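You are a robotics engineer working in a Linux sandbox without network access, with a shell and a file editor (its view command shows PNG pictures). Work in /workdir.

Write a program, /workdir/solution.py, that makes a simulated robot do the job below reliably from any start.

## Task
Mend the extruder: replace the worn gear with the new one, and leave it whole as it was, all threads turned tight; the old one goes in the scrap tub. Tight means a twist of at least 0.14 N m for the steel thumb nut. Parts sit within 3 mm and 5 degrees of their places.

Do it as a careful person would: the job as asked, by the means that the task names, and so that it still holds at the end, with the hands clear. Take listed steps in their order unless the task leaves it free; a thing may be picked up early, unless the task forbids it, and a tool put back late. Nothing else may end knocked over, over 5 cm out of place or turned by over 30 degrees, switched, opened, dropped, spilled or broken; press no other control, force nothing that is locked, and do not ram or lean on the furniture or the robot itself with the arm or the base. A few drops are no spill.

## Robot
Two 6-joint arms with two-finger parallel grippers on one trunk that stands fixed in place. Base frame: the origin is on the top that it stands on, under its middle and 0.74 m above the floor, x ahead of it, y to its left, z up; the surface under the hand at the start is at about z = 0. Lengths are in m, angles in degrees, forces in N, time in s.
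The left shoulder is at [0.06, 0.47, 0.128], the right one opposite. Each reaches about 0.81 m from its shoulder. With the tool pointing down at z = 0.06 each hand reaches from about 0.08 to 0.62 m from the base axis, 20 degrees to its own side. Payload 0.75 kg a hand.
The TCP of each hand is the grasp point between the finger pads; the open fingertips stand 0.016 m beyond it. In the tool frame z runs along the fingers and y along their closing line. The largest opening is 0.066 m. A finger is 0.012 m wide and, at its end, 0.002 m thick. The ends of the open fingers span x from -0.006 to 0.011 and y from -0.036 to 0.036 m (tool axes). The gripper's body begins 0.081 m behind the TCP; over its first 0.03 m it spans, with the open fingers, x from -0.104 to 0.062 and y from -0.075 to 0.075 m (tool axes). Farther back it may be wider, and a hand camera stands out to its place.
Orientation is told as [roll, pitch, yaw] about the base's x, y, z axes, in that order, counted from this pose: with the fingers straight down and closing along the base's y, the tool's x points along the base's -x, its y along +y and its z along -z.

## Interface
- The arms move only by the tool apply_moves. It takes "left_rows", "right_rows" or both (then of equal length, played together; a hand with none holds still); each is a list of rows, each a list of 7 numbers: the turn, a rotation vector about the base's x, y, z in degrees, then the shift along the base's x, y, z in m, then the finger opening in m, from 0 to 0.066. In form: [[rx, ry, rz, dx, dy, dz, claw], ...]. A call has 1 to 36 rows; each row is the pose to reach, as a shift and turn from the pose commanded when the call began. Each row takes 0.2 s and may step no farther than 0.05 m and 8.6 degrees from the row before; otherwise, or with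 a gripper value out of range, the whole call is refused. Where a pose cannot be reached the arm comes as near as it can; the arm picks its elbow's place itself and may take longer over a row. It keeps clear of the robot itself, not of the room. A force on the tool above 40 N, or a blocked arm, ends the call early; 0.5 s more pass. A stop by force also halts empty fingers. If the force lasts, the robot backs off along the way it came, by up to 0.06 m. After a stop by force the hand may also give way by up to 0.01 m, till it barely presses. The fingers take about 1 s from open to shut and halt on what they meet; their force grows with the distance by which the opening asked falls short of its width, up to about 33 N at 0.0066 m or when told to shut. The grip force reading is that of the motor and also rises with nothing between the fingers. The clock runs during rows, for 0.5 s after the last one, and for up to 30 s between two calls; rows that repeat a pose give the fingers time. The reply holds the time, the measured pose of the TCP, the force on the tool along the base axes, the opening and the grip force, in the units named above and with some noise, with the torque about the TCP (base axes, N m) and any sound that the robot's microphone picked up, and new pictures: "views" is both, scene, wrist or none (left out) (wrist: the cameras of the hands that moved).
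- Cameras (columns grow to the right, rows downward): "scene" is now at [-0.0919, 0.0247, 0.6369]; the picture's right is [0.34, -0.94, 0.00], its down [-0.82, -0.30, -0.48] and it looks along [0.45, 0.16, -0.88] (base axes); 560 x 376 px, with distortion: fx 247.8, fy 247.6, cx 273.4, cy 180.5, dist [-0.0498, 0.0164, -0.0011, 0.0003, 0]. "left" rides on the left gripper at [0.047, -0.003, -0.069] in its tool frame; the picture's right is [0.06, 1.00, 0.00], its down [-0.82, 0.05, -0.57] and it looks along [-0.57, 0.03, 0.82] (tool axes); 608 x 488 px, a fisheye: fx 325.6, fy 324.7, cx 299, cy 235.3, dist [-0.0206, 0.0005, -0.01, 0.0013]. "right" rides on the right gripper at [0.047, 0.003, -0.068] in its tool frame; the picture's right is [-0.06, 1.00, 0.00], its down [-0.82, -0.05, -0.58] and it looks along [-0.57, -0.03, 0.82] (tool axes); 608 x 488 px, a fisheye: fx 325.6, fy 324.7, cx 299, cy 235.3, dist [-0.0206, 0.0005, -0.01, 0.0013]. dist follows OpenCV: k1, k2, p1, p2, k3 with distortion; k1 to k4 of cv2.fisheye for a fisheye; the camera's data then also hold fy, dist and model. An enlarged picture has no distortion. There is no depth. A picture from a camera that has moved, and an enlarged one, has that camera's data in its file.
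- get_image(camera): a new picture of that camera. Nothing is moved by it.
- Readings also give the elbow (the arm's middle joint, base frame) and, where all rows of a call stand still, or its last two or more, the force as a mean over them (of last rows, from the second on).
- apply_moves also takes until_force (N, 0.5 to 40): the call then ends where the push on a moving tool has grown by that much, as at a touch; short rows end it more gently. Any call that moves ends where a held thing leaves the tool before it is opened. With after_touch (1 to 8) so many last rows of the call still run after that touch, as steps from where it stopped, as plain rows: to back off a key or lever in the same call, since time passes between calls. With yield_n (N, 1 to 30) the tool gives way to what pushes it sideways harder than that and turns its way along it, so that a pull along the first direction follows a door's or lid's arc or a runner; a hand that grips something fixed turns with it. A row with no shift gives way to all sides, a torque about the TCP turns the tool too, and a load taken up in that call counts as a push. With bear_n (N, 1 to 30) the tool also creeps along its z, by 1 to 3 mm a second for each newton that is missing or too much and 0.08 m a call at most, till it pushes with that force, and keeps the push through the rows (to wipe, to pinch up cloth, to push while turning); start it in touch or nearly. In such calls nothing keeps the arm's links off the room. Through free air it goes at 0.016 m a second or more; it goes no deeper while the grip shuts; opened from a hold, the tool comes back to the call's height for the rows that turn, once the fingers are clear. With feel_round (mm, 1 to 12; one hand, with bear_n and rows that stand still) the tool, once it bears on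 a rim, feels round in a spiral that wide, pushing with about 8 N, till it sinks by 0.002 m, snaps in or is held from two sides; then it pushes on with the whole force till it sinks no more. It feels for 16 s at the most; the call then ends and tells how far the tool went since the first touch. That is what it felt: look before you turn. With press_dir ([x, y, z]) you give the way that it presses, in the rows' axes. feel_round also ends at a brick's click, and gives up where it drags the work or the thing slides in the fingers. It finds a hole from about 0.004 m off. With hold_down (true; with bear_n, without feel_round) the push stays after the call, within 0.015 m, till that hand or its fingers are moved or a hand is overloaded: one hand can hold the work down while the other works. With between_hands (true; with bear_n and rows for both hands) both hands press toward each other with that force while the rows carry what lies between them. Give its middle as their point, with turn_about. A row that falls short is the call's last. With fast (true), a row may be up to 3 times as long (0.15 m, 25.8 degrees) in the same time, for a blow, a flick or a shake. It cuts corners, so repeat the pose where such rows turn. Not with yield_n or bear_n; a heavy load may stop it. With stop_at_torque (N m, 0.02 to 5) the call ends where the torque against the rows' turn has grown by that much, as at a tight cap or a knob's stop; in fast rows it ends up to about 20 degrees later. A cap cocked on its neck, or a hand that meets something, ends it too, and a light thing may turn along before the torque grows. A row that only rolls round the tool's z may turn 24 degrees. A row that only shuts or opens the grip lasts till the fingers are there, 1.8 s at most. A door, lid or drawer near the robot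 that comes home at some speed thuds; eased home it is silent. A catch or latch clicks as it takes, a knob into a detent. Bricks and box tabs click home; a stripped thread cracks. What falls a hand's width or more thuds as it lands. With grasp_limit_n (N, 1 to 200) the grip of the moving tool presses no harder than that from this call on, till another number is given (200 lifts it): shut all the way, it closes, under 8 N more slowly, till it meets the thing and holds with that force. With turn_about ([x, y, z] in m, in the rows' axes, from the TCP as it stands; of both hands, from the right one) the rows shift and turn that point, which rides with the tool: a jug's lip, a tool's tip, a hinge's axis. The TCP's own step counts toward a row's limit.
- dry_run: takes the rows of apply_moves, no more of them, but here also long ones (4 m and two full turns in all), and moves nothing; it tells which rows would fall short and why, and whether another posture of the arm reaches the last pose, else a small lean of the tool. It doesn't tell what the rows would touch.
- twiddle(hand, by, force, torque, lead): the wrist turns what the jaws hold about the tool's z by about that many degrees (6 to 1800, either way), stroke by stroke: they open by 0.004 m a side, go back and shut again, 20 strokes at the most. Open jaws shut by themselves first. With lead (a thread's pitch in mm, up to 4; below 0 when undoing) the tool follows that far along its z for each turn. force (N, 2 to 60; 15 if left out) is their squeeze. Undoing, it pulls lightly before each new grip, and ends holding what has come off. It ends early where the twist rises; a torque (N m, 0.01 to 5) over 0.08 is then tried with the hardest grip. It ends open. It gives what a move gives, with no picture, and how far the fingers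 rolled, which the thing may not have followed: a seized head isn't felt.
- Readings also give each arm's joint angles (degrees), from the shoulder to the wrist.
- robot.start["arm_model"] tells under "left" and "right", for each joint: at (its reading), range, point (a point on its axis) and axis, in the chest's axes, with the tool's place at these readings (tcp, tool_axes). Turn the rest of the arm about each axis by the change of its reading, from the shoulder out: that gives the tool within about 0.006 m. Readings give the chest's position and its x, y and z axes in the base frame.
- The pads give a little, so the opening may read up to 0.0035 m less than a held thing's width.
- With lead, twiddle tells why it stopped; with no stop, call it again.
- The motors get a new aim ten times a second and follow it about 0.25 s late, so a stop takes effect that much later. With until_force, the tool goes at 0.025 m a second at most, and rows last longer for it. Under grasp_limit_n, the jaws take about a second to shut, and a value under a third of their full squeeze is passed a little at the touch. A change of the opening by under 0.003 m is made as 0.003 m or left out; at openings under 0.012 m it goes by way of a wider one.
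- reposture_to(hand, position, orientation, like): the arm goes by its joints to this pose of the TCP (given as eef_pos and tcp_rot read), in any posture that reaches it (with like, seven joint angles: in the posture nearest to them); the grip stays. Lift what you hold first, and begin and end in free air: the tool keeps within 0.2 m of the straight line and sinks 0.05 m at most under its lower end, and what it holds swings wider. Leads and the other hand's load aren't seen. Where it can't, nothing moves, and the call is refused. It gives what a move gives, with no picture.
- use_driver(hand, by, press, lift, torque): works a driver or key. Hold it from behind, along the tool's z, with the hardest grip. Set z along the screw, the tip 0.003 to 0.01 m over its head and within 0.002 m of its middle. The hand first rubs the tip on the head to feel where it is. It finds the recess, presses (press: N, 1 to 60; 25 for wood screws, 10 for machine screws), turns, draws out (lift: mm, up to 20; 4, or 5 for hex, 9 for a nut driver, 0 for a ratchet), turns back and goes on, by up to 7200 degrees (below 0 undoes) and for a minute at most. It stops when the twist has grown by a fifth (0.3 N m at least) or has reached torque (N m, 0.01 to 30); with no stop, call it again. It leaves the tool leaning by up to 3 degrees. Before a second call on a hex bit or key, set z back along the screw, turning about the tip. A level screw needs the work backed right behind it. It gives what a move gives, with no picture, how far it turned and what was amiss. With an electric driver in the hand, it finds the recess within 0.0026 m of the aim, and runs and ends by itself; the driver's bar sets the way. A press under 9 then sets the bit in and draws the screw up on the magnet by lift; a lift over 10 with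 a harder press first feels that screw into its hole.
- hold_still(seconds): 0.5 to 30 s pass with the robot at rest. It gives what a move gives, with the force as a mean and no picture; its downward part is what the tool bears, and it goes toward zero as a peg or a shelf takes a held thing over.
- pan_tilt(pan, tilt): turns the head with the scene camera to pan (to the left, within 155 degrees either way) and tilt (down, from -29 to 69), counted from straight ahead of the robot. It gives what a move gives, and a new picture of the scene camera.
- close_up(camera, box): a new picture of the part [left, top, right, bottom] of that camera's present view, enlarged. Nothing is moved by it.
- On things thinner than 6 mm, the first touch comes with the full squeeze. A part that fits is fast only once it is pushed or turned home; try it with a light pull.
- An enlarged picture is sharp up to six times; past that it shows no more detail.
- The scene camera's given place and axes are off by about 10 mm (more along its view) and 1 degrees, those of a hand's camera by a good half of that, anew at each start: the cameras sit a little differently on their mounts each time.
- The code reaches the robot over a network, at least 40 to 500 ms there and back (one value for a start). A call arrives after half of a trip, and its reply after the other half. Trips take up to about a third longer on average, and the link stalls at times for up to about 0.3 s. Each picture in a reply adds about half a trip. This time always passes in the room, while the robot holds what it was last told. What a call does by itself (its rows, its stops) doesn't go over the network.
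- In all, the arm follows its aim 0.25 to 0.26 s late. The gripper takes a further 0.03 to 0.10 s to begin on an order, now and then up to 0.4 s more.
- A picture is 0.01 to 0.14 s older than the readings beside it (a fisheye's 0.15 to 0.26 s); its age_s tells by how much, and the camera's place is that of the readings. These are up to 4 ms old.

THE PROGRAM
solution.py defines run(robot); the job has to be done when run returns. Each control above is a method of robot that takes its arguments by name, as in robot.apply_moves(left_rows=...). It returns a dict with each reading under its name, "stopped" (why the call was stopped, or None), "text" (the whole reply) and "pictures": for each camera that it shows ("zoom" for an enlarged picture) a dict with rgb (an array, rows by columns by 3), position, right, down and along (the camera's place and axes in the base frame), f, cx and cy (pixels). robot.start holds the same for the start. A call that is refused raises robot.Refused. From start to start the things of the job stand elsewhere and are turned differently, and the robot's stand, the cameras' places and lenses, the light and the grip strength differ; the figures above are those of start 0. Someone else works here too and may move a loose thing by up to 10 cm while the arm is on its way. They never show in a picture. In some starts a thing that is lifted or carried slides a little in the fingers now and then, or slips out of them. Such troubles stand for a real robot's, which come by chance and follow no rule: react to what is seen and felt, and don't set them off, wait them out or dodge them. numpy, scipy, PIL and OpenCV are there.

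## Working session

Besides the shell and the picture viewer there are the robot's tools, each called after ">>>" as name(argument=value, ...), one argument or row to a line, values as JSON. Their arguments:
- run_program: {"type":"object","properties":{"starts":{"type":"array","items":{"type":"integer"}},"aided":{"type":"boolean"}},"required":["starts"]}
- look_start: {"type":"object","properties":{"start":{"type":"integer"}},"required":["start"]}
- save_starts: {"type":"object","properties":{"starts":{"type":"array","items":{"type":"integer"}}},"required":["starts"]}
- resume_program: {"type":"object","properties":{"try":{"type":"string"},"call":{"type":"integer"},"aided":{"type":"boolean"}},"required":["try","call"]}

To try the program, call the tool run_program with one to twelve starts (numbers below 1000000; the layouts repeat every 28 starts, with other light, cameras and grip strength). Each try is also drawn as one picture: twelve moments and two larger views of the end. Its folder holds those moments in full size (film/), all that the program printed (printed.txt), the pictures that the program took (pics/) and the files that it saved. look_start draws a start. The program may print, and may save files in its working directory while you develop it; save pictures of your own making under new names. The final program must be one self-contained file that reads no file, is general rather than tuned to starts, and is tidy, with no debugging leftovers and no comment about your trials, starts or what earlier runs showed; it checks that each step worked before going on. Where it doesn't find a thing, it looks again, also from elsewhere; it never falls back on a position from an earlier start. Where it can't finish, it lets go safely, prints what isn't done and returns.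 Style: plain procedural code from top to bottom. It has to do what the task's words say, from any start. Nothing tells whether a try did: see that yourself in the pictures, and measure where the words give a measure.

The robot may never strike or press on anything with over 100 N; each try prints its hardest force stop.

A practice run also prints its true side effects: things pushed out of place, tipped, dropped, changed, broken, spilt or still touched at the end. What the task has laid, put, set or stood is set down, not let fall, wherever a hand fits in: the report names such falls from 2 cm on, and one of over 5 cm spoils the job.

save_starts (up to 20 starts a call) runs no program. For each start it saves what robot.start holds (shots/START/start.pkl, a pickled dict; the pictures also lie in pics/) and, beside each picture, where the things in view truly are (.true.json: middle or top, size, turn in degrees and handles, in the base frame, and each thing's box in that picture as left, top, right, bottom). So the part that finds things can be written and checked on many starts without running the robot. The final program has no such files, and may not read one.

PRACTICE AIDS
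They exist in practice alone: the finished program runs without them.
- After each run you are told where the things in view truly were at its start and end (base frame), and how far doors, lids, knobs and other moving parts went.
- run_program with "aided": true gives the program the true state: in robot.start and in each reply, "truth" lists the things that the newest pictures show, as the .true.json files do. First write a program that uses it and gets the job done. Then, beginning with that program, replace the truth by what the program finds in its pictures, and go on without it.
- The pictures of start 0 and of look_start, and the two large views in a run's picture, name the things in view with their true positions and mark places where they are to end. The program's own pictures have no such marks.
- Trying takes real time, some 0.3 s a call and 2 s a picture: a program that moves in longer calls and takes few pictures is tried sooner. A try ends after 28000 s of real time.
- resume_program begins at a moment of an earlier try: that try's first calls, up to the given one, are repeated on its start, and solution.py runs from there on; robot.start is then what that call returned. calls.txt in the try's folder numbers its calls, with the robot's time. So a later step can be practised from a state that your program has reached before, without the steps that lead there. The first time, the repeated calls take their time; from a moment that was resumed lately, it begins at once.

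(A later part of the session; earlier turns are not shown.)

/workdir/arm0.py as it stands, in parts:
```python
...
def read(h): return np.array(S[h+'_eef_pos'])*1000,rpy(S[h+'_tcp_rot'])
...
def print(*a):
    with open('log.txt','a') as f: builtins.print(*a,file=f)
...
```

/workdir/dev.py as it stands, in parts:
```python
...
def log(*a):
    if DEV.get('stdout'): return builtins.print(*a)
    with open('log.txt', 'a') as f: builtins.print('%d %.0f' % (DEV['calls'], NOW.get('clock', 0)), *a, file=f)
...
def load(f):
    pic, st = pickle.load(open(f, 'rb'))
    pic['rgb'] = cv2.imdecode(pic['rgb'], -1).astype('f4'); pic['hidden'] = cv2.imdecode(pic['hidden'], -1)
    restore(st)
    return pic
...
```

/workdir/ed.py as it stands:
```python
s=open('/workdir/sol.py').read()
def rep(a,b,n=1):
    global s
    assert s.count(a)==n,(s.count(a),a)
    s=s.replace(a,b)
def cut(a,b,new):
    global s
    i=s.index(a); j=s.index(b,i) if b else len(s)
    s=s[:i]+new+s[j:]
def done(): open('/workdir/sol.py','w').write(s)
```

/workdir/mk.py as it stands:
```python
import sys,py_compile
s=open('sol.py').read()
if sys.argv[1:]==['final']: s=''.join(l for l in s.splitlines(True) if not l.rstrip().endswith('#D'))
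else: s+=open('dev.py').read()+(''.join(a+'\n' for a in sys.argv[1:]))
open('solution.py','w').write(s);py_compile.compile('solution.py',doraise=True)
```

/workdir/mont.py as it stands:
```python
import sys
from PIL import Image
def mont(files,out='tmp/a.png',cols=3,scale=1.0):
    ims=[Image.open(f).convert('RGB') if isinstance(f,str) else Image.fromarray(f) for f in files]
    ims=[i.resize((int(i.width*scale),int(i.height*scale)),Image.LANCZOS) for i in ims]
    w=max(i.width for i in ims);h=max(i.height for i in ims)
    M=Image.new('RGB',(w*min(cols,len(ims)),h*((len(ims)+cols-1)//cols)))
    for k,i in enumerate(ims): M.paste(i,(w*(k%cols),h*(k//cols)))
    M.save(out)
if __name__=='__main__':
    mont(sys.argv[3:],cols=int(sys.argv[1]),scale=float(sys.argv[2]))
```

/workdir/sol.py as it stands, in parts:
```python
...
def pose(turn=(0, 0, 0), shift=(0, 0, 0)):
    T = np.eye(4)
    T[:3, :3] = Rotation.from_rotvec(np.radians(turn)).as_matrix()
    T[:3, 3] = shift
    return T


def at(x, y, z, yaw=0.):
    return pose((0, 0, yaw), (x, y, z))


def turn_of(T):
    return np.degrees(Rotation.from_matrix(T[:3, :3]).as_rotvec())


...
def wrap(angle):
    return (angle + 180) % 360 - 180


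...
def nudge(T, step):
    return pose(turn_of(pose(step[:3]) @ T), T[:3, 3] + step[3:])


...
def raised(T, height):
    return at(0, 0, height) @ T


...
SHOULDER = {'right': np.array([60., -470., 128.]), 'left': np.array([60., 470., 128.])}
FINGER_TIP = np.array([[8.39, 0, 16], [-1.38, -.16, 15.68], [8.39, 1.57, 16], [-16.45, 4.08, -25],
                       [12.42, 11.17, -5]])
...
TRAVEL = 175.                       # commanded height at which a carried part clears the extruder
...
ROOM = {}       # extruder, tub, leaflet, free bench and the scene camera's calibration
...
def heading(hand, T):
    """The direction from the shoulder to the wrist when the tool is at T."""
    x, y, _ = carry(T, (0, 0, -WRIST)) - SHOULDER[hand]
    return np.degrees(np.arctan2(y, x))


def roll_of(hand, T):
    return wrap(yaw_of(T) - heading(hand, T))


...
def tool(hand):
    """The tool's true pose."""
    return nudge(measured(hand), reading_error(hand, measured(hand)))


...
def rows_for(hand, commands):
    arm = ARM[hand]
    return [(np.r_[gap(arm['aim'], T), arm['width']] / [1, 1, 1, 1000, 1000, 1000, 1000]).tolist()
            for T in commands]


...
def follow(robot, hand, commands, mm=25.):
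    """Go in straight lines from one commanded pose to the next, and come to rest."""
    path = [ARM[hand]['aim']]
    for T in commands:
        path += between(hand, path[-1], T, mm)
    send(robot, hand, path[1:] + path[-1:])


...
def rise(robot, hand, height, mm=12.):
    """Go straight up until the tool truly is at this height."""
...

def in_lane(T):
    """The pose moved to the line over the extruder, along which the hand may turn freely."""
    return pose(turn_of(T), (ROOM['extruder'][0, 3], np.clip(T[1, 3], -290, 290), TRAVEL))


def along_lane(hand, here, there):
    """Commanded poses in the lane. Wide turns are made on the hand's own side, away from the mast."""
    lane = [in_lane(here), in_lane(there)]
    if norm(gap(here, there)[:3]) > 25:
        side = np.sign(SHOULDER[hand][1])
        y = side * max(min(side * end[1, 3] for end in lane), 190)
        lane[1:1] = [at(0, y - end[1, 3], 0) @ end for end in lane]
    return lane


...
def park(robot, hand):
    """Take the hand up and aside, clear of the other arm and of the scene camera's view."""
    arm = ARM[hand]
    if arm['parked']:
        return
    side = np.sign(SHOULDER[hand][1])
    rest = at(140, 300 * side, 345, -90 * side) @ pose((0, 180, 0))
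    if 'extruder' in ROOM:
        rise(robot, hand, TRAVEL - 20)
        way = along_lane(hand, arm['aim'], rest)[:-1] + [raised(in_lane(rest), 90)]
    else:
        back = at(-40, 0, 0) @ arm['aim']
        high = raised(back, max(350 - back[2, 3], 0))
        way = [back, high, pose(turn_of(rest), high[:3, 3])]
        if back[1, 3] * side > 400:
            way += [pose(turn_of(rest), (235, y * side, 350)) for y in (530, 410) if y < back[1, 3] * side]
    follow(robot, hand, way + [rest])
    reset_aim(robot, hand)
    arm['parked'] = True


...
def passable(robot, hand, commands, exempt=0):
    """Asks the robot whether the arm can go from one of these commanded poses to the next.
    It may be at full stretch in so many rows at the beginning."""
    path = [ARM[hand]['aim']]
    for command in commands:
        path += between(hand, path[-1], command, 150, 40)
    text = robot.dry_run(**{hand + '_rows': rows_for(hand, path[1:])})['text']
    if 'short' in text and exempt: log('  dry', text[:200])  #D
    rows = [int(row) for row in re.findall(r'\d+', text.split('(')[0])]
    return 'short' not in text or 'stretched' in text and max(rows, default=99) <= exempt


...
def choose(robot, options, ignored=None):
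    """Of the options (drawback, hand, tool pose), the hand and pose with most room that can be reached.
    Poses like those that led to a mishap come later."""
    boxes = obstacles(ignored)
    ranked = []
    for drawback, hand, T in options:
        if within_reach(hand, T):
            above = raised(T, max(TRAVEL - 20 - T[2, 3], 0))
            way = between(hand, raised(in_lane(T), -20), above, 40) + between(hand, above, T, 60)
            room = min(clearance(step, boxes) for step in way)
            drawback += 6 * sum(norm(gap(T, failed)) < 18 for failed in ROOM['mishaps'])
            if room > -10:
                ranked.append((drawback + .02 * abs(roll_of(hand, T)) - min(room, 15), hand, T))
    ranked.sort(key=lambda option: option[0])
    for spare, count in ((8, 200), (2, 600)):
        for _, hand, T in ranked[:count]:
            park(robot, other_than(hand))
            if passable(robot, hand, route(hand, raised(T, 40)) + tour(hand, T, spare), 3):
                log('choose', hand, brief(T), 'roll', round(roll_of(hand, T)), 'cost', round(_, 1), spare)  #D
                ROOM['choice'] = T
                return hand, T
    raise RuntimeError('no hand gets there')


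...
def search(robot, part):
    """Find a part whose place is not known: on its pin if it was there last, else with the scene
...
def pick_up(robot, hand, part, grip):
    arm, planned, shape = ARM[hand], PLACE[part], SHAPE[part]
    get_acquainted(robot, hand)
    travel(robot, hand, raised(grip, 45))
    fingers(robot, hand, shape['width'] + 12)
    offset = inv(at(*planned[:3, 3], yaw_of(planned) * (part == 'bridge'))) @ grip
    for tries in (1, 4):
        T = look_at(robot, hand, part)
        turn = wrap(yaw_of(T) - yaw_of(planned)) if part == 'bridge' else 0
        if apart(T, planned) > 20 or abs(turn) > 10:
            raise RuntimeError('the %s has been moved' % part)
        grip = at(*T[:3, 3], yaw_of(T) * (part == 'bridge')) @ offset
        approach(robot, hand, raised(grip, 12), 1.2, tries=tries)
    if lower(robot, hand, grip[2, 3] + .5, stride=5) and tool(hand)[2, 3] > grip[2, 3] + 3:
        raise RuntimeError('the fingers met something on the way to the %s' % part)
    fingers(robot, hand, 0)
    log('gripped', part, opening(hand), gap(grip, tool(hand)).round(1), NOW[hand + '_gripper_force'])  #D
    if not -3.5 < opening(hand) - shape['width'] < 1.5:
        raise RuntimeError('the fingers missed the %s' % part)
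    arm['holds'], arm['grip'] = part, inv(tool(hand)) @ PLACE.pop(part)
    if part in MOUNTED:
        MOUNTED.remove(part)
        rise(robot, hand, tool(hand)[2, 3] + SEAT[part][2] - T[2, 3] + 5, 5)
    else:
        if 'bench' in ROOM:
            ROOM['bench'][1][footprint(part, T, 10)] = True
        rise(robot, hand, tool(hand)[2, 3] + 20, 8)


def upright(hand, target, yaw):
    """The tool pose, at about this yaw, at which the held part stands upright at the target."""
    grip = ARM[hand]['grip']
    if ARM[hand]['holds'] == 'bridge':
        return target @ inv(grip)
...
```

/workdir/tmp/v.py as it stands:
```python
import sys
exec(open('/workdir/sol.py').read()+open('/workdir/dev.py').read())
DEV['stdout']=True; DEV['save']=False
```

```bash
cd /workdir && python3 - <<'E'
exec(open('/workdir/ed.py').read())
rep('''def in_lane(T):
    """The pose moved to the line over the extruder, along which the hand may turn freely."""
    return pose(turn_of(T), (ROOM['extruder'][0, 3], np.clip(T[1, 3], -290, 290), TRAVEL))
''','''def in_lane(hand, T):
    """The pose moved to the line over the extruder, along which the hand may turn freely.
    It keeps its yaw, unless that would take the wrist to the end of its range."""
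    moved = pose(turn_of(T), (ROOM['extruder'][0, 3], np.clip(T[1, 3], -290, 290), TRAVEL))
    swing = wrap(heading(hand, moved) - heading(hand, T))
    return nudge(moved, np.array([0, 0, swing * (abs(roll_of(hand, T) - swing) > 160), 0, 0, 0]))
''')
rep("lane = [in_lane(here), in_lane(there)]","lane = [in_lane(hand, here), in_lane(hand, there)]")
rep("raised(in_lane(rest), 90)","raised(in_lane(hand, rest), 90)")
rep("raised(in_lane(T), -20)","raised(in_lane(hand, T), -20)")
done()
E
python3 mk.py "def main(robot): resume(robot,'040_start156/s0477.pkl',9)"
```

```text
(no output)
```

>>> resume_program(
  try="040_start156",
  call=477,
  aided=true,
)

```text
start 156: the program ran to its end; ended at 1042 s after 956 calls; force stops 2, the hardest at 48 N; side effects: none; picture: runs/042_start156/film.png
truly, at the start (base frame, m): new gear middle [0.092, -0.339, 0.014], turned -177.0 degrees; gear bridge middle [0.095, -0.02, 0.09], turned -90.0 degrees; steel thumb nut middle [0.095, 0.034, 0.101], turned -90.0 degrees; steel thumb nut middle [0.095, -0.074, 0.101], turned -90.0 degrees; worn gear middle [0.095, -0.028, 0.062], turned -90.0 degrees; scrap tub top [0.095, 0.25, 0.004], turned -90.0 degrees
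truly, at the end (base frame, m): new gear middle [0.095, -0.028, 0.062], turned -168.0 degrees; gear bearing middle [0.095, -0.027, 0.08], turned -121.0 degrees; gear bridge middle [0.015, -0.363, 0.005], turned -143.0 degrees; steel thumb nut middle [-0.027, -0.183, 0.006], turned -121.0 degrees; steel thumb nut middle [0.053, -0.256, 0.006], turned -155.0 degrees; worn gear middle [0.089, 0.247, 0.018], turned -90.0 degrees; scrap tub top [0.095, 0.25, 0.004], turned -90.0 degrees; gear holder middle [0.105, -0.21, 0.009], turned -90.0 degrees; scrap tub middle [0.095, 0.25, 0.015], turned -90.0 degrees; leaflet middle [0.26, 0.03, 0.142], turned -87.0 degrees
Gave up: no hand gets there.
```

```bash
cd /workdir && grep -v "  fit \|  lower\|  approach\|  dry" runs/042_start156/log.txt | cut -c1-200 | head -50;  grep -c "  dry" runs/042_start156/log.txt
```

```text
477 766 ==== STAGE mount bridge real 1
478 766 choose right (-39.6 -278.9 20.8 y89.9 t0.0) roll -28 cost -14.4 8
482 771 bearings right 248 0.78 change [-0.05 -0.09  0.06 -0.22  0.04  0.13]
486 780 look bridge None T(7 -364 5 y-90.0 t0)
486 780 TROUBLE mount bridge the bridge is not where it was T(7 -364 5 y-90.0 t0)
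495 791 tub (79.0 239.5 30.0 y-0.0 t0.0) T(95 250 4 y-90.0 tNone) (95 250 15 y-90.0 t0)
495 791 leaflet (249.9 23.8 0.0 y2.9 t0.0) 213 T(260 30 142 y-87.0 t0)
496 791 search bridge (-5.4 -372.5 -0.5 y-0.4 t0.2) (-5.5 -372.2 0.0 y-0.4 t0.2) T(7 -364 5 y-90.0 t0)
535 791 choose right (-5.4 -350.0 20.8 y-90.4 t22.0) roll 161 cost 13.8 8
539 808 look bridge (-4.6 -371.8 2.5 y-0.0 t0.6) T(7 -364 5 y-90.0 t0)
541 811 look bridge (-4.5 -371.8 2.6 y0.2 t0.2) T(7 -364 5 y-90.0 t0)
547 822 gripped bridge 22.8 [-0.2 -0.  -0.  -0.2  0.6  0.4] 33.4
549 824 choose right (-40.3 -257.3 21.2 y-90.0 t22.1) roll 161 cost -30.5 8
550 824   TEXT ['stopped in row 3 (right hand): the force on the tool passed its limit at 40 N (the readings are from after the stop); the commanded pose is now the measured one']
550 825 TROUBLE mount bridge stopped in row 3 (right hand): the force on the tool passed its limit at 40 N (the readings are from after the stop); the commanded pose is now the measured one T(12 -364 
560 842 tub (79.5 239.5 30.0 y-0.0 t0.0) T(95 250 4 y-90.0 tNone) (95 250 15 y-90.0 t0)
560 842 leaflet (249.9 23.8 0.0 y2.9 t0.0) 213 T(260 30 142 y-87.0 t0)
561 842 search bridge (-0.5 -372.7 -1.1 y-25.0 t0.2) (-0.7 -372.1 0.0 y-25.0 t0.2) T(12 -364 5 y-115.0 t0)
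615 842 choose right (10.3 -348.6 21.0 y-115.0 t40.0) roll 156 cost 20.8 8
619 862 look bridge (1.1 -372.7 2.2 y-24.3 t0.3) T(12 -364 5 y-115.0 t0)
620 862   TEXT ["right hand out of reach, approached as far as the arm can: row 2 (row 2: the arm would meet the robot's body; short by 0.005 m and 3.0 degrees)"]
620 863 TROUBLE mount bridge the arm fell short T(12 -364 5 y-115.0 t0)
680 870 choose right (18.0 -335.2 22.7 y-114.3 t17.0) roll 150 cost 22.1 8
683 882 look bridge (0.4 -372.2 2.9 y-24.6 t0.5) T(12 -364 5 y-115.0 t0)
685 885 look bridge (0.6 -372.3 2.6 y-24.4 t0.5) T(12 -364 5 y-115.0 t0)
691 896 gripped bridge 22.8 [-0.  -0.1 -0.1  0.5  0.4 -0.4] 32.7
693 897 choose right (-39.9 -238.4 20.3 y-90.1 t16.9) roll 161 cost -30.5 8
694 897   TEXT ['stopped in row 4 (right hand): the force on the tool passed its limit at 48 N (the readings are from after the stop); the commanded pose is now the measured one']
694 899 TROUBLE mount bridge stopped in row 4 (right hand): the force on the tool passed its limit at 48 N (the readings are from after the stop); the commanded pose is now the measured one T(15 -363 
703 914 tub (79.5 239.5 30.0 y-0.0 t0.0) T(95 250 4 y-90.0 tNone) (95 250 15 y-90.0 t0)
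703 914 leaflet (249.9 23.8 0.0 y2.9 t0.0) 213 T(260 30 142 y-87.0 t0)
704 914 search bridge (2.7 -372.3 -1.0 y-53.2 t0.4) (2.5 -371.7 0.0 y-53.2 t0.4) T(15 -363 5 y-143.0 t0)
879 914 choose right (39.3 -344.3 21.0 y-143.2 t40.0) roll 149 cost 29.0 2
883 948 look bridge (4.5 -373.8 2.3 y-52.4 t0.1) T(15 -363 5 y-143.0 t0)
884 948   TEXT ["right hand out of reach, approached as far as the arm can: row 4 (row 4: the arm would meet the robot's body; short by 0.006 m and 1.0 degrees)"]
884 950 TROUBLE mount bridge the arm fell short T(15 -363 5 y-143.0 t0)
1066 957 TROUBLE mount bridge no hand gets there T(15 -363 5 y-143.0 t0)
1247 984 choose right (40.8 -345.9 23.3 y-142.4 t40.0) roll 150 cost 35.0 2
1250 1011 look bridge (4.3 -373.5 2.2 y-52.5 t0.1) T(15 -363 5 y-143.0 t0)
1251 1011   TEXT ["right hand out of reach, approached as far as the arm can: row 2 (row 2: the arm would meet the robot's body; short by 0.005 m and 2.0 degrees)"]
1251 1012 TROUBLE mount bridge the arm fell short T(15 -363 5 y-143.0 t0)
1433 1019 TROUBLE mount bridge no hand gets there T(15 -363 5 y-143.0 t0)
1433 1019 END real 352
844
```

```bash
cd /workdir && python3 - <<'E'
exec(open('/workdir/tmp/v.py').read())
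pic=load('runs/042_start156/k0539_right.pkl')
cv2.imwrite('tmp/b1.png',pic['rgb'].astype('u1')[...,::-1])
pic=load('runs/042_start156/k0496_scene.pkl')
cv2.imwrite('tmp/b2.png',pic['rgb'].astype('u1')[...,::-1])
E
python3 mont.py 2 1 tmp/b1.png tmp/b2.png; awk '$1>=545 && $1<=551' runs/042_start156/log.txt | cut -c1-300; grep -n "^5\(4[7-9]\|5[01]\)" runs/042_start156/calls.txt | cut -c1-300
```

```text
545 820   lower [  -4.5 -349.2   25.6] [-0.1 -0.3 -0.4] [0.0, 0.2, 5.0]
546 821   lower [  -4.8 -348.9   23.9] [ 0.2 -0.6 -0.2] [-0.9, 0.7, 4.4]
547 822 gripped bridge 22.8 [-0.2 -0.  -0.  -0.2  0.6  0.4] 33.4
549 824 choose right (-40.3 -257.3 21.2 y-90.0 t22.1) roll 161 cost -30.5 8
550 824   TEXT ['stopped in row 3 (right hand): the force on the tool passed its limit at 40 N (the readings are from after the stop); the commanded pose is now the measured one']
550 825 TROUBLE mount bridge stopped in row 3 (right hand): the force on the tool passed its limit at 40 N (the readings are from after the stop); the commanded pose is now the measured one T(12 -364 8 y-115.0 t2)
547:547 821.9 s apply_moves
548:548 823.9 s apply_moves
549:549 824.2 s dry_run
550:550 825.4 s apply_moves
551:551 826.2 s apply_moves
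```

View /workdir/tmp/a.png

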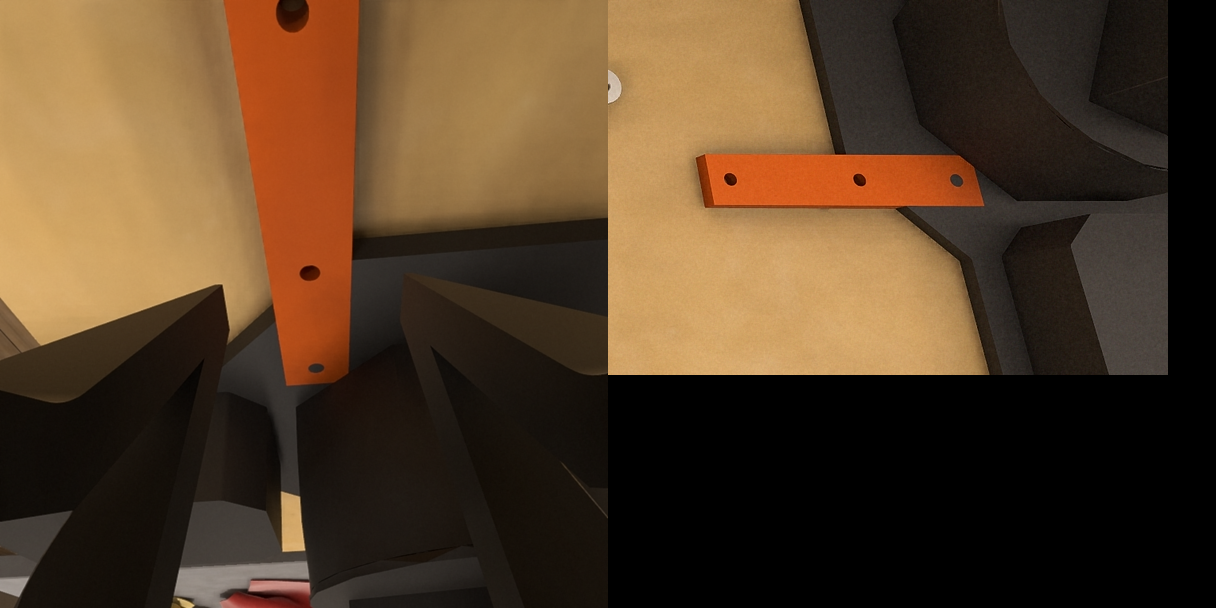

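```bash
cd /workdir && python3 - <<'E'
exec(open('/workdir/ed.py').read())
rep('''        rise(robot, hand, tool(hand)[2, 3] + 20, 8)

''','''        rise(robot, hand, tool(hand)[2, 3] + 20, 8)
        outward = (T[:3, 3] - SHOULDER[hand]) * (1, 1, 0)
        overhang = SHOULDER_RADIUS + max(shape['half']) - norm(outward)
        if overhang > 0:
            follow(robot, hand, [at(*outward * overhang / norm(outward)) @ arm['aim']], 10)

''')
rep('''FINGER_TIP = np''','''SHOULDER_RADIUS = 115.      # a part that is nearer than this to the arm's base cannot be lifted straight up
FINGER_TIP = np''')
done()
E
python3 mk.py "def main(robot): resume(robot,'040_start156/s0477.pkl',9)"
```

```text
(no output)
```

>>> resume_program(
  try="040_start156",
  call=477,
  aided=true,
)

```text
start 156: the program ran to its end; ended at 1029 s after 311 calls; force stops 0; side effects: none; picture: runs/043_start156/film.png
truly, at the start (base frame, m): new gear middle [0.092, -0.339, 0.014], turned -177.0 degrees; gear bridge middle [0.095, -0.02, 0.09], turned -90.0 degrees; steel thumb nut middle [0.095, 0.034, 0.101], turned -90.0 degrees; steel thumb nut middle [0.095, -0.074, 0.101], turned -90.0 degrees; worn gear middle [0.095, -0.028, 0.062], turned -90.0 degrees; scrap tub top [0.095, 0.25, 0.004], turned -90.0 degrees
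truly, at the end (base frame, m): new gear middle [0.095, -0.028, 0.062], turned -168.0 degrees; gear bearing middle [0.095, -0.027, 0.08], turned -121.0 degrees; gear bridge middle [0.096, -0.02, 0.09], turned -90.0 degrees; steel thumb nut middle [-0.027, -0.183, 0.006], turned -121.0 degrees; steel thumb nut middle [0.053, -0.256, 0.006], turned -155.0 degrees; worn gear middle [0.089, 0.247, 0.018], turned -90.0 degrees; scrap tub top [0.095, 0.25, 0.004], turned -90.0 degrees; leaflet middle [0.26, 0.03, 0.142], turned -87.0 degrees; gear holder middle [0.105, -0.21, 0.009], turned -90.0 degrees; scrap tub middle [0.095, 0.25, 0.015], turned -90.0 degrees
```

```bash
cd /workdir && grep -v "  fit \|  lower\|  approach\|  dry" runs/043_start156/log.txt | cut -c1-200 | tail -n +8 | head -40;  grep -c "  dry" runs/043_start156/log.txt
```

```text
496 791 search bridge (-5.4 -372.5 -0.6 y-0.4 t0.2) (-5.5 -372.2 0.0 y-0.4 t0.2) T(7 -364 5 y-90.0 t0)
535 791 choose right (-5.4 -350.0 20.8 y-90.4 t22.0) roll 161 cost 13.8 8
539 808 look bridge (-4.7 -372.1 2.5 y-0.0 t0.5) T(7 -364 5 y-90.0 t0)
541 811 look bridge (-4.3 -372.0 2.6 y0.1 t0.3) T(7 -364 5 y-90.0 t0)
547 819 gripped bridge 23.0 [-0.  -0.1  0.4  1.2  1.4 -0.6] 33.6
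550 823 choose right (-38.9 -256.4 20.3 y-89.6 t22.0) roll 161 cost -30.5 8
553 831 in hand bridge None None T(-26 -269 54 y-90.0 t22)
561 840 put bridge 2.5 T(-25 -271 5 y-91.0 t0)
565 844 look bridge (-38.3 -279.9 1.3 y-0.2 t0.4) T(-26 -271 5 y-91.0 t0)
585 844 TROUBLE mount bridge no hand gets there T(-26 -271 5 y-91.0 t0)
623 853 choose right (-38.2 -282.4 20.3 y-90.2 t0.0) roll 152 cost -3.0 8
626 863 look bridge (-39.6 -279.2 2.1 y-0.2 t0.7) T(-26 -271 5 y-91.0 t0)
628 866 look bridge (-39.2 -279.6 1.7 y-0.2 t0.7) T(-26 -271 5 y-91.0 t0)
634 875 gripped bridge 23.099999999999998 [-0.1 -0.2 -0.2  0.9 -0.2 -0.8] 33.2
636 877 choose right (-39.3 -282.7 18.2 y-90.2 t0.9) roll 151 cost -30.7 8
638 879 in hand bridge [ 0.    0.07 -0.23  0.9  -0.14  0.23] (-37.6 -285.7 54.9 y-0.1 t1.4) T(-24 -278 57 y-90.0 t1)
646 887 put bridge 2.1 T(-26 -273 5 y-91.0 t1)
650 892 look bridge (-40.0 -280.7 2.4 y-0.2 t0.6) T(-26 -273 5 y-91.0 t0)
670 892 TROUBLE mount bridge no hand gets there T(-26 -273 5 y-91.0 t0)
713 902 choose right (-39.8 -271.0 20.2 y89.8 t40.0) roll -17 cost 0.4 8
717 917 look bridge (-37.9 -281.1 0.9 y0.3 t0.2) T(-26 -273 5 y-91.0 t0)
719 920 look bridge (-38.0 -281.1 0.9 y0.4 t0.2) T(-26 -273 5 y-91.0 t0)
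726 934 gripped bridge 23.0 [-0.1 -0.  -0.1 -0.2 -0.   0.4] 32.6
728 936 choose right (-40.1 -270.4 18.2 y89.9 t39.9) roll -17 cost -28.3 8
730 937 in hand bridge [ 0.17 -0.12 -0.12  0.   -0.5   0.01] (-37.1 -283.7 53.4 y0.0 t1.6) T(-25 -275 57 y-91.0 t1)
739 947 put bridge 0.8 T(-27 -271 5 y-91.0 t0)
743 951 look bridge (-39.4 -280.8 0.9 y-0.2 t0.2) T(-27 -273 5 y-91.0 t0)
744 951 choose right (-39.4 -278.3 19.9 y89.8 t0.0) roll -28 cost -8.4 8
749 964 bearings right 251 0.77 change [ 0.03 -0.03 -0.02 -0.04 -0.02 -0.12]
753 972 look bridge (-40.7 -280.0 2.1 y-0.6 t0.3) T(-27 -273 5 y-91.0 t0)
755 976 look bridge (-40.9 -280.3 1.9 y-0.5 t0.3) T(-27 -273 5 y-91.0 t0)
760 983 gripped bridge 23.099999999999998 [-0.2 -0.1 -0.1  1.3 -0.2  0.4] 32.8
765 995 in hand bridge [-0.11  0.2  -0.39  1.32 -0.12 -0.06] (82.9 -29.3 121.8 y0.0 t0.9) T(97 -21 126 y-90.0 t1)
775 1016 thread bridge 0 True T(96 -20 107 y-90.0 t1)
784 1025 seat bridge 0.3 T(96 -19 90 y-90.0 t0)
788 1029 bearings right 380 0.88 change [-0.03 -0.23  0.16 -0.33  0.23 -0.6 ]
788 1029 look bridge (81.6 -27.7 85.0 y0.0 t0.1) T(96 -20 90 y-90.0 t0)
788 1029 END real 230
147
```

```bash
cd /workdir && grep "  dry" runs/043_start156/log.txt | awk '$1>=566 && $1<=570 || $1>=590 && $1<=594 || $1>=651 && $1<=654' | cut -c1-330
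```

```text
566 844   dry right hand would fall short: row 8 (row 8: joint 6 at its end (1 is at the shoulder); short by 0.001 m and 189.0 degrees; another posture of the arm reaches the last pose)
567 844   dry right hand would fall short: row 9 (row 9: joint 6 at its end (1 is at the shoulder); short by 0.002 m and 189.0 degrees; another posture of the arm reaches the last pose)
568 844   dry right hand would fall short: row 8 (row 8: joint 6 at its end (1 is at the shoulder); short by 0.001 m and 188.0 degrees; another posture of the arm reaches the last pose)
569 844   dry right hand would fall short: row 8 (row 8: joint 6 at its end (1 is at the shoulder); short by 0.001 m and 189.0 degrees; another posture of the arm reaches the last pose)
570 844   dry right hand would fall short: row 8 (row 8: joint 6 at its end (1 is at the shoulder); short by 0.001 m and 189.0 degrees; another posture of the arm reaches the last pose)
591 853   dry right hand would fall short: row 8 (row 8: joint 6 at its end (1 is at the shoulder); short by 0.001 m and 189.0 degrees; another posture of the arm reaches the last pose)
592 853   dry right hand would fall short: row 9 (row 9: joint 6 at its end (1 is at the shoulder); short by 0.002 m and 189.0 degrees; another posture of the arm reaches the last pose)
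593 853   dry right hand would fall short: row 8, 9, 10, 11, 12, 13, 14, 15 (row 8: joint 6 at its end (1 is at the shoulder); short by 0.001 m and 188.0 degrees; another posture of the arm reaches the last pose)
594 853   dry right hand would fall short: row 8 (row 8: joint 6 at its end (1 is at the shoulder); short by 0.001 m and 189.0 degrees; another posture of the arm reaches the last pose)
651 892   dry right hand would fall short: row 7, 8, 9, 10, 11, 12, 13, 14 (row 7: joint 6 at its end (1 is at the shoulder); short by 0.001 m and 186.0 degrees; another posture of the arm reaches the last pose)
652 892   dry right hand would fall short: row 8 (row 8: joint 6 at its end (1 is at the shoulder); short by 0.002 m and 188.0 degrees; another posture of the arm reaches the last pose)
653 892   dry right hand would fall short: row 8, 9, 10, 11, 12, 13, 14, 15 (row 8: joint 6 at its end (1 is at the shoulder); short by 0.001 m and 182.0 degrees; another posture of the arm reaches the last pose)
654 892   dry right hand would fall short: row 7 (row 7: joint 6 at its end (1 is at the shoulder); short by 0.001 m and 187.0 degrees; another posture of the arm reaches the last pose)
```

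```bash
cd /workdir && python3 - <<'E'
exec(open('/workdir/ed.py').read())
rep('''    text = robot.dry_run(**{hand + '_rows': rows_for(hand, path[1:])})['text']
    if 'short' in text and exempt: log('  dry', text[:200])  #D
    rows = [int(row) for row in re.findall(r'\\d+', text.split('(')[0])]
    return 'short' not in text or 'stretched' in text and max(rows, default=99) <= exempt
''','''    rows = np.array(rows_for(hand, path[1:]))
    for before, row in zip(rows, rows[1:]):
        if norm(row[:3] - before[:3]) > 180:
            row[:3] *= 1 - 360 / norm(row[:3])
    text = robot.dry_run(**{hand + '_rows': rows.tolist()})['text']
    if 'short' in text and exempt: log('  dry', text[:200])  #D
    short = [int(number) for number in re.findall(r'\\d+', text.split('(')[0])]
    return 'short' not in text or 'stretched' in text and max(short, default=99) <= exempt
''')
done()
E
python3 mk.py "def main(robot): resume(robot,'040_start156/s0477.pkl',9)"
```

```text
(no output)
```

>>> resume_program(
  try="040_start156",
  call=477,
  aided=true,
)

```text
start 156: the program ran to its end; ended at 918 s after 131 calls; force stops 0; side effects: none; picture: runs/044_start156/film.png
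truly, at the start (base frame, m): new gear middle [0.092, -0.339, 0.014], turned -177.0 degrees; gear bridge middle [0.095, -0.02, 0.09], turned -90.0 degrees; steel thumb nut middle [0.095, 0.034, 0.101], turned -90.0 degrees; steel thumb nut middle [0.095, -0.074, 0.101], turned -90.0 degrees; worn gear middle [0.095, -0.028, 0.062], turned -90.0 degrees; scrap tub top [0.095, 0.25, 0.004], turned -90.0 degrees
truly, at the end (base frame, m): new gear middle [0.095, -0.028, 0.062], turned -168.0 degrees; gear bearing middle [0.095, -0.027, 0.08], turned -121.0 degrees; gear bridge middle [0.096, -0.02, 0.09], turned -90.0 degrees; steel thumb nut middle [-0.027, -0.183, 0.006], turned -121.0 degrees; steel thumb nut middle [0.053, -0.256, 0.006], turned -155.0 degrees; worn gear middle [0.089, 0.247, 0.018], turned -90.0 degrees; scrap tub top [0.095, 0.25, 0.004], turned -90.0 degrees; leaflet middle [0.26, 0.03, 0.142], turned -87.0 degrees; gear holder middle [0.105, -0.21, 0.009], turned -90.0 degrees; scrap tub middle [0.095, 0.25, 0.015], turned -90.0 degrees
```

```bash
cd /workdir && grep -v "  fit \|  lower\|  approach\|  dry" runs/044_start156/log.txt | cut -c1-200 | tail -n +8 | head -40;  grep -c "  dry" runs/044_start156/log.txt; python3 mk.py "def main(robot): midway(robot,'040_start159/k0190_right.pkl',(take_off,'left nut'))"
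```

```text
496 791 search bridge (-5.4 -372.5 -0.5 y-0.4 t0.2) (-5.5 -372.2 0.0 y-0.4 t0.2) T(7 -364 5 y-90.0 t0)
535 791 choose right (-5.4 -350.0 20.8 y-90.4 t22.0) roll 161 cost 13.8 8
539 808 look bridge (-4.6 -371.9 2.9 y-0.0 t0.5) T(7 -364 5 y-90.0 t0)
541 811 look bridge (-4.4 -372.2 2.4 y0.1 t0.3) T(7 -364 5 y-90.0 t0)
547 821 gripped bridge 22.8 [-0.  -0.  -0.  -0.5  0.8  0.1] 33.5
550 825 choose right (-40.6 -257.0 20.9 y-90.0 t21.9) roll 161 cost -30.5 8
553 833 in hand bridge None None T(-28 -269 54 y-91.0 t23)
561 842 put bridge 2.3 T(-28 -272 5 y-91.0 t0)
565 846 look bridge (-40.4 -280.2 1.3 y-0.5 t0.5) T(-28 -272 5 y-91.0 t0)
566 846 choose right (-40.3 -277.7 20.3 y89.5 t0.0) roll -28 cost -8.4 8
572 863 bearings right 256 0.79 change [-0.01 -0.01 -0.01  0.11  0.14 -0.01]
576 871 look bridge (-41.0 -279.3 1.8 y-0.6 t0.2) T(-28 -272 5 y-91.0 t0)
578 874 look bridge (-40.9 -279.4 2.0 y-0.5 t0.3) T(-28 -272 5 y-91.0 t0)
584 882 gripped bridge 23.099999999999998 [-0.1 -0.2 -0.1  1.1 -0.9 -0.7] 33.3
589 894 in hand bridge [-0.08  0.13 -0.18  1.16  0.21 -0.02] (82.5 -29.6 120.8 y0.2 t0.7) T(96 -22 125 y-90.0 t1)
596 906 thread bridge 0 True T(96 -20 108 y-90.0 t1)
604 914 seat bridge 0.6 T(96 -20 90 y-90.0 t0)
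608 918 bearings right 372 0.84 change [-0.03 -0.24  0.23 -0.58  0.28 -0.79]
608 918 look bridge (81.6 -27.8 85.1 y0.0 t0.2) T(96 -20 90 y-90.0 t0)
608 918 END real 109
38
```

>>> resume_program(
  try="040_start159",
  call=190,
  aided=true,
)

```text
start 159: the program ran to its end; ended at 467 s after 72 calls; force stops 0; side effects: none; picture: runs/045_start159/film.png
truly, at the start (base frame, m): new gear middle [-0.002, -0.248, 0.014], turned 159.0 degrees; gear bridge middle [0.095, -0.02, 0.09], turned -90.0 degrees; steel thumb nut middle [0.095, 0.034, 0.101], turned -90.0 degrees; steel thumb nut middle [0.095, -0.074, 0.101], turned -90.0 degrees; worn gear middle [0.095, -0.028, 0.062], turned -90.0 degrees; scrap tub top [0.095, 0.25, 0.004], turned -90.0 degrees
truly, at the end (base frame, m): new gear middle [-0.002, -0.248, 0.014], turned 159.0 degrees; gear bridge middle [0.095, -0.02, 0.09], turned -90.0 degrees; steel thumb nut middle [-0.007, -0.197, 0.006], turned 90.0 degrees; steel thumb nut middle [0.088, -0.279, 0.006], turned -152.0 degrees; worn gear middle [0.095, -0.028, 0.062], turned -90.0 degrees; scrap tub top [0.095, 0.25, 0.004], turned -90.0 degrees; gear holder middle [0.105, -0.21, 0.009], turned -90.0 degrees; leaflet middle [0.257, -0.074, 0.142], turned -90.0 degrees; scrap tub middle [0.095, 0.25, 0.015], turned -90.0 degrees
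```

```bash
cd /workdir && grep -v "  fit \|  lower\|  approach\|  dry" runs/045_start159/log.txt | cut -c1-200 | head -40; python3 mk.py "def main(robot): midway(robot,'040_start151/k0472_right.pkl',(screw_on,'right nut'))"
```

```text
190 363 ==== STAGE take_off left nut real 234
196 369 bearings right 435 0.84 change [-0.06 -0.09 -0.03 -0.18 -0.19  0.03]
196 369 look left nut (83.9 49.7 103.4 y-0.1 t31.3) T(96 32 108 y-144.0 t32) (88 -279 6 y-152.0 t0)
209 369 range [-150, 90]
219 395   stroke [0.1 0.8 4. ] [ 0.7 -0.2] 15.7 False T(93 34 107 y90.0 t33) (88 -279 6 y-152.0 t0)
221 400   stroke [1.3 0.7 4.6] [-4.  1.] 16.400000000000002 False T(95 34 106 y90.0 t0) (88 -279 6 y-152.0 t0)
229 416 bearings right 448 0.88 change [-0.08 -0.08 -0.06  0.22  0.5  -0.18]
229 416 look left nut (84.4 49.5 99.9 y1.0 t0.3) T(95 34 106 y90.0 t0) (88 -279 6 y-152.0 t0)
230 416 choose right (84.4 52.0 119.4 y90.0 t0.0) roll 3 cost -14.9 8
233 420 bearings right 413 0.88 change [-0.07  0.01  0.09 -0.09 -0.13  0.13]
233 420 look left nut (84.4 49.4 100.0 y1.1 t0.4) T(95 34 106 y90.0 t0) (88 -279 6 y-152.0 t0)
235 424 bearings right 454 0.86 change [ 0.2  -0.06 -0.02  0.28 -0.52 -0.11]
235 424 look left nut (84.4 49.2 99.8 y1.1 t0.1) T(95 34 106 y90.0 t0) (88 -279 6 y-152.0 t0)
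240 433 gripped left nut 16.400000000000002 [-0.7 -0.   0.1  0.1 -0.7 -0.6] 31.9
246 442 tub (78.3 262.6 30.0 y1.0 t0.0) T(95 250 4 y-90.0 tNone) (95 250 15 y-90.0 t0)
246 442 leaflet (250.8 -57.7 0.0 y1.7 t0.0) 214 T(257 -74 142 y-90.0 t0)
247 442 choose right (-19.9 -178.2 18.9 y90.0 t0.7) roll -15 cost -35.1 8
249 450 in hand left nut [-0.28  0.18  0.37  0.03 -0.18  0.33] (-20.4 -180.5 58.8 y1.5 t0.6) T(-8 -196 64 y90.0 t0) (88 -279 6 y-152.0 t0)
258 462 put left nut -0.1 T(-7 -197 6 y90.0 t0) (88 -279 6 y-152.0 t0)
262 467 look left nut (-19.9 -181.2 -0.5 y1.3 t0.4) T(-7 -197 6 y90.0 t0) (88 -279 6 y-152.0 t0)
262 467 END real 329
```

>>> resume_program(
  try="040_start151",
  call=472,
  aided=true,
)

```text
start 151: the program ran to its end; ended at 910 s after 53 calls; force stops 0; side effects: none; picture: runs/046_start151/film.png
truly, at the start (base frame, m): new gear middle [0.02, -0.279, 0.019], turned -113.0 degrees; gear bridge middle [0.095, -0.12, 0.09], turned -90.0 degrees; steel thumb nut middle [0.095, -0.066, 0.101], turned -90.0 degrees; steel thumb nut middle [0.095, -0.174, 0.101], turned -90.0 degrees; worn gear middle [0.095, -0.128, 0.062], turned -90.0 degrees; scrap tub top [0.095, 0.15, 0.004], turned -90.0 degrees; leaflet middle [0.264, -0.142, 0.142], turned -90.0 degrees; gear holder middle [-0.007, -0.271, 0.009], turned -99.0 degrees
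truly, at the end (base frame, m): new gear middle [0.095, -0.128, 0.062], turned -119.0 degrees; gear bridge middle [0.095, -0.12, 0.09], turned -91.0 degrees; steel thumb nut middle [0.036, -0.221, 0.006], turned -69.0 degrees; steel thumb nut middle [0.095, -0.174, 0.101], turned -81.0 degrees; worn gear middle [0.093, 0.148, 0.018], turned -91.0 degrees; scrap tub top [0.095, 0.15, 0.004], turned -90.0 degrees; leaflet middle [0.264, -0.142, 0.142], turned -90.0 degrees; gear holder middle [-0.007, -0.271, 0.009], turned -99.0 degrees; scrap tub middle [0.095, 0.15, 0.015], turned -90.0 degrees
```

```bash
cd /workdir && grep -v "  fit \|  lower\|  approach\|  dry" runs/046_start151/log.txt | cut -c1-200 | head -40
```

```text
472 795 ==== STAGE screw_on right nut real 746
478 800 bearings right 311 0.83 change [ 0.42  0.22  0.49 -0.01 -0.6   0.02]
478 800 look right nut (101.7 -174.8 103.5 y2.8 t27.3) T(36 -221 6 y-69.0 t0) (94 -175 108 y-142.0 t28)
494 800 range [-150, 150]
502 824   stroke [ 0.3 -1.2  0.4] [ 0.5 -0.4] 16.6 False T(36 -221 6 y-69.0 t0) (96 -175 108 y-72.0 t21)
504 834   stroke [0.8 0.9 3.9] [-1.2  0.7] 16.7 False T(36 -221 6 y-69.0 t0) (95 -174 105 y6.0 t0)
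506 844   stroke [-0.1  0.4  3.1] [-1.2  0.5] 16.6 False T(36 -221 6 y-69.0 t0) (95 -174 104 y66.0 t0)
508 853   stroke [-0.3  0.4  2.2] [-0.9 -0.1] 16.6 False T(36 -221 6 y-69.0 t0) (95 -174 104 y129.0 t0)
510 863   stroke [-0.1 -0.   1.8] [-0.6 -0.3] 16.7 False T(36 -221 6 y-69.0 t0) (95 -174 103 y-165.0 t0)
512 872   stroke [0.2 0.3 2. ] [-1.2 -0. ] 16.299999999999997 False T(36 -221 6 y-69.0 t0) (95 -174 102 y-104.0 t0)
514 882   stroke [-0.4  0.1  1.2] [-1.3  0.3] 16.6 False T(36 -221 6 y-69.0 t0) (95 -174 102 y-47.0 t0)
516 892   stroke [0.2 0.2 0.9] [-1.   0.2] 16.6 False T(36 -221 6 y-69.0 t0) (95 -174 101 y16.0 t0)
518 896   TEXT ['stopped in row 7 (right hand): the torque grew by the amount asked; the commanded pose is now the measured one']
518 900   stroke [0.4 0.2 1.1] [ 0.6 -1.6] 16.6 True T(36 -221 6 y-69.0 t0) (95 -174 101 y-81.0 t0)
525 910 bearings right 318 0.83 change [ 0.38 -0.02 -0.    0.15  0.2  -0.42]
525 910 look right nut (101.2 -175.0 95.2 y0.3 t0.2) T(36 -221 6 y-69.0 t0) (95 -174 101 y-81.0 t0)
525 910 END real 844
```

```bash
cd /workdir && python3 - <<'E'
import glob,re
for d in sorted(glob.glob('runs/03[0-6]_*')+glob.glob('runs/028_*')+glob.glob('runs/040_*')):
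    try: L=open(d+'/log.txt').read().split('\n')
    except: continue
    tubs=[]
    for l in L:
        if ' tub (' in l:
            m=re.search(r'T\((-?\d+) (-?\d+)',l)
            if m and (not tubs or tubs[-1][1:]!=m.groups()): tubs.append((l.split()[0],)+m.groups())
    tr=[(l.split()[0],' '.join(l.split(' T(')[0].split()[3:])[:70]) for l in L if 'TROUBLE' in l and ('moved' in l or 'where it was' in l or 'tub' in l)]
    if len(tubs)>1 or tr: print(d[5:],tubs if len(tubs)>1 else '',tr[:3])
E
```

```text
028_start34  [('308', 'mount bearing the bearing is not where it was')]
028_start41  [('391', 'mount bearing the bearing is not where it was')]
030_start41  [('303', 'mount new gear the new gear has been moved')]
030_start45  [('161', 'take_off left nut the left nut is not where it was')]
030_start67  [('435', 'take_off left nut the left nut is not where it was')]
031_start68  [('346', 'mount bearing the bearing has been moved')]
031_start78  [('456', 'mount bridge the bridge is not where it was')]
032_start104  [('342', 'mount bearing the bearing is not where it was')]
032_start86  [('345', 'mount bearing the bearing has been moved')]
032_start98  [('517', 'screw_on left nut the left nut is not where it was'), ('732', 'screw_on left nut it found no way there; nothing moved'), ('735', 'screw_on left nut it found no way there; nothing moved')]
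032_start99  [('352', 'mount bearing the bearing is not where it was')]
033_start98  [('517', 'screw_on left nut the left nut is not where it was')]
034_start114  [('343', 'mount bearing the bearing is not where it was')]
034_start115  [('443', 'mount bridge the bridge is not where it was'), ('551', 'mount bridge the bridge is not where it was'), ('570', 'mount bridge the bridge has been moved')]
036_start140  [('368', 'mount bearing the bearing has been moved')]
040_start150  [('327', 'mount new gear the new gear is not where it was')]
040_start153  [('439', 'mount bridge the bridge has been moved')]
040_start156  [('486', 'mount bridge the bridge is not where it was')]
```

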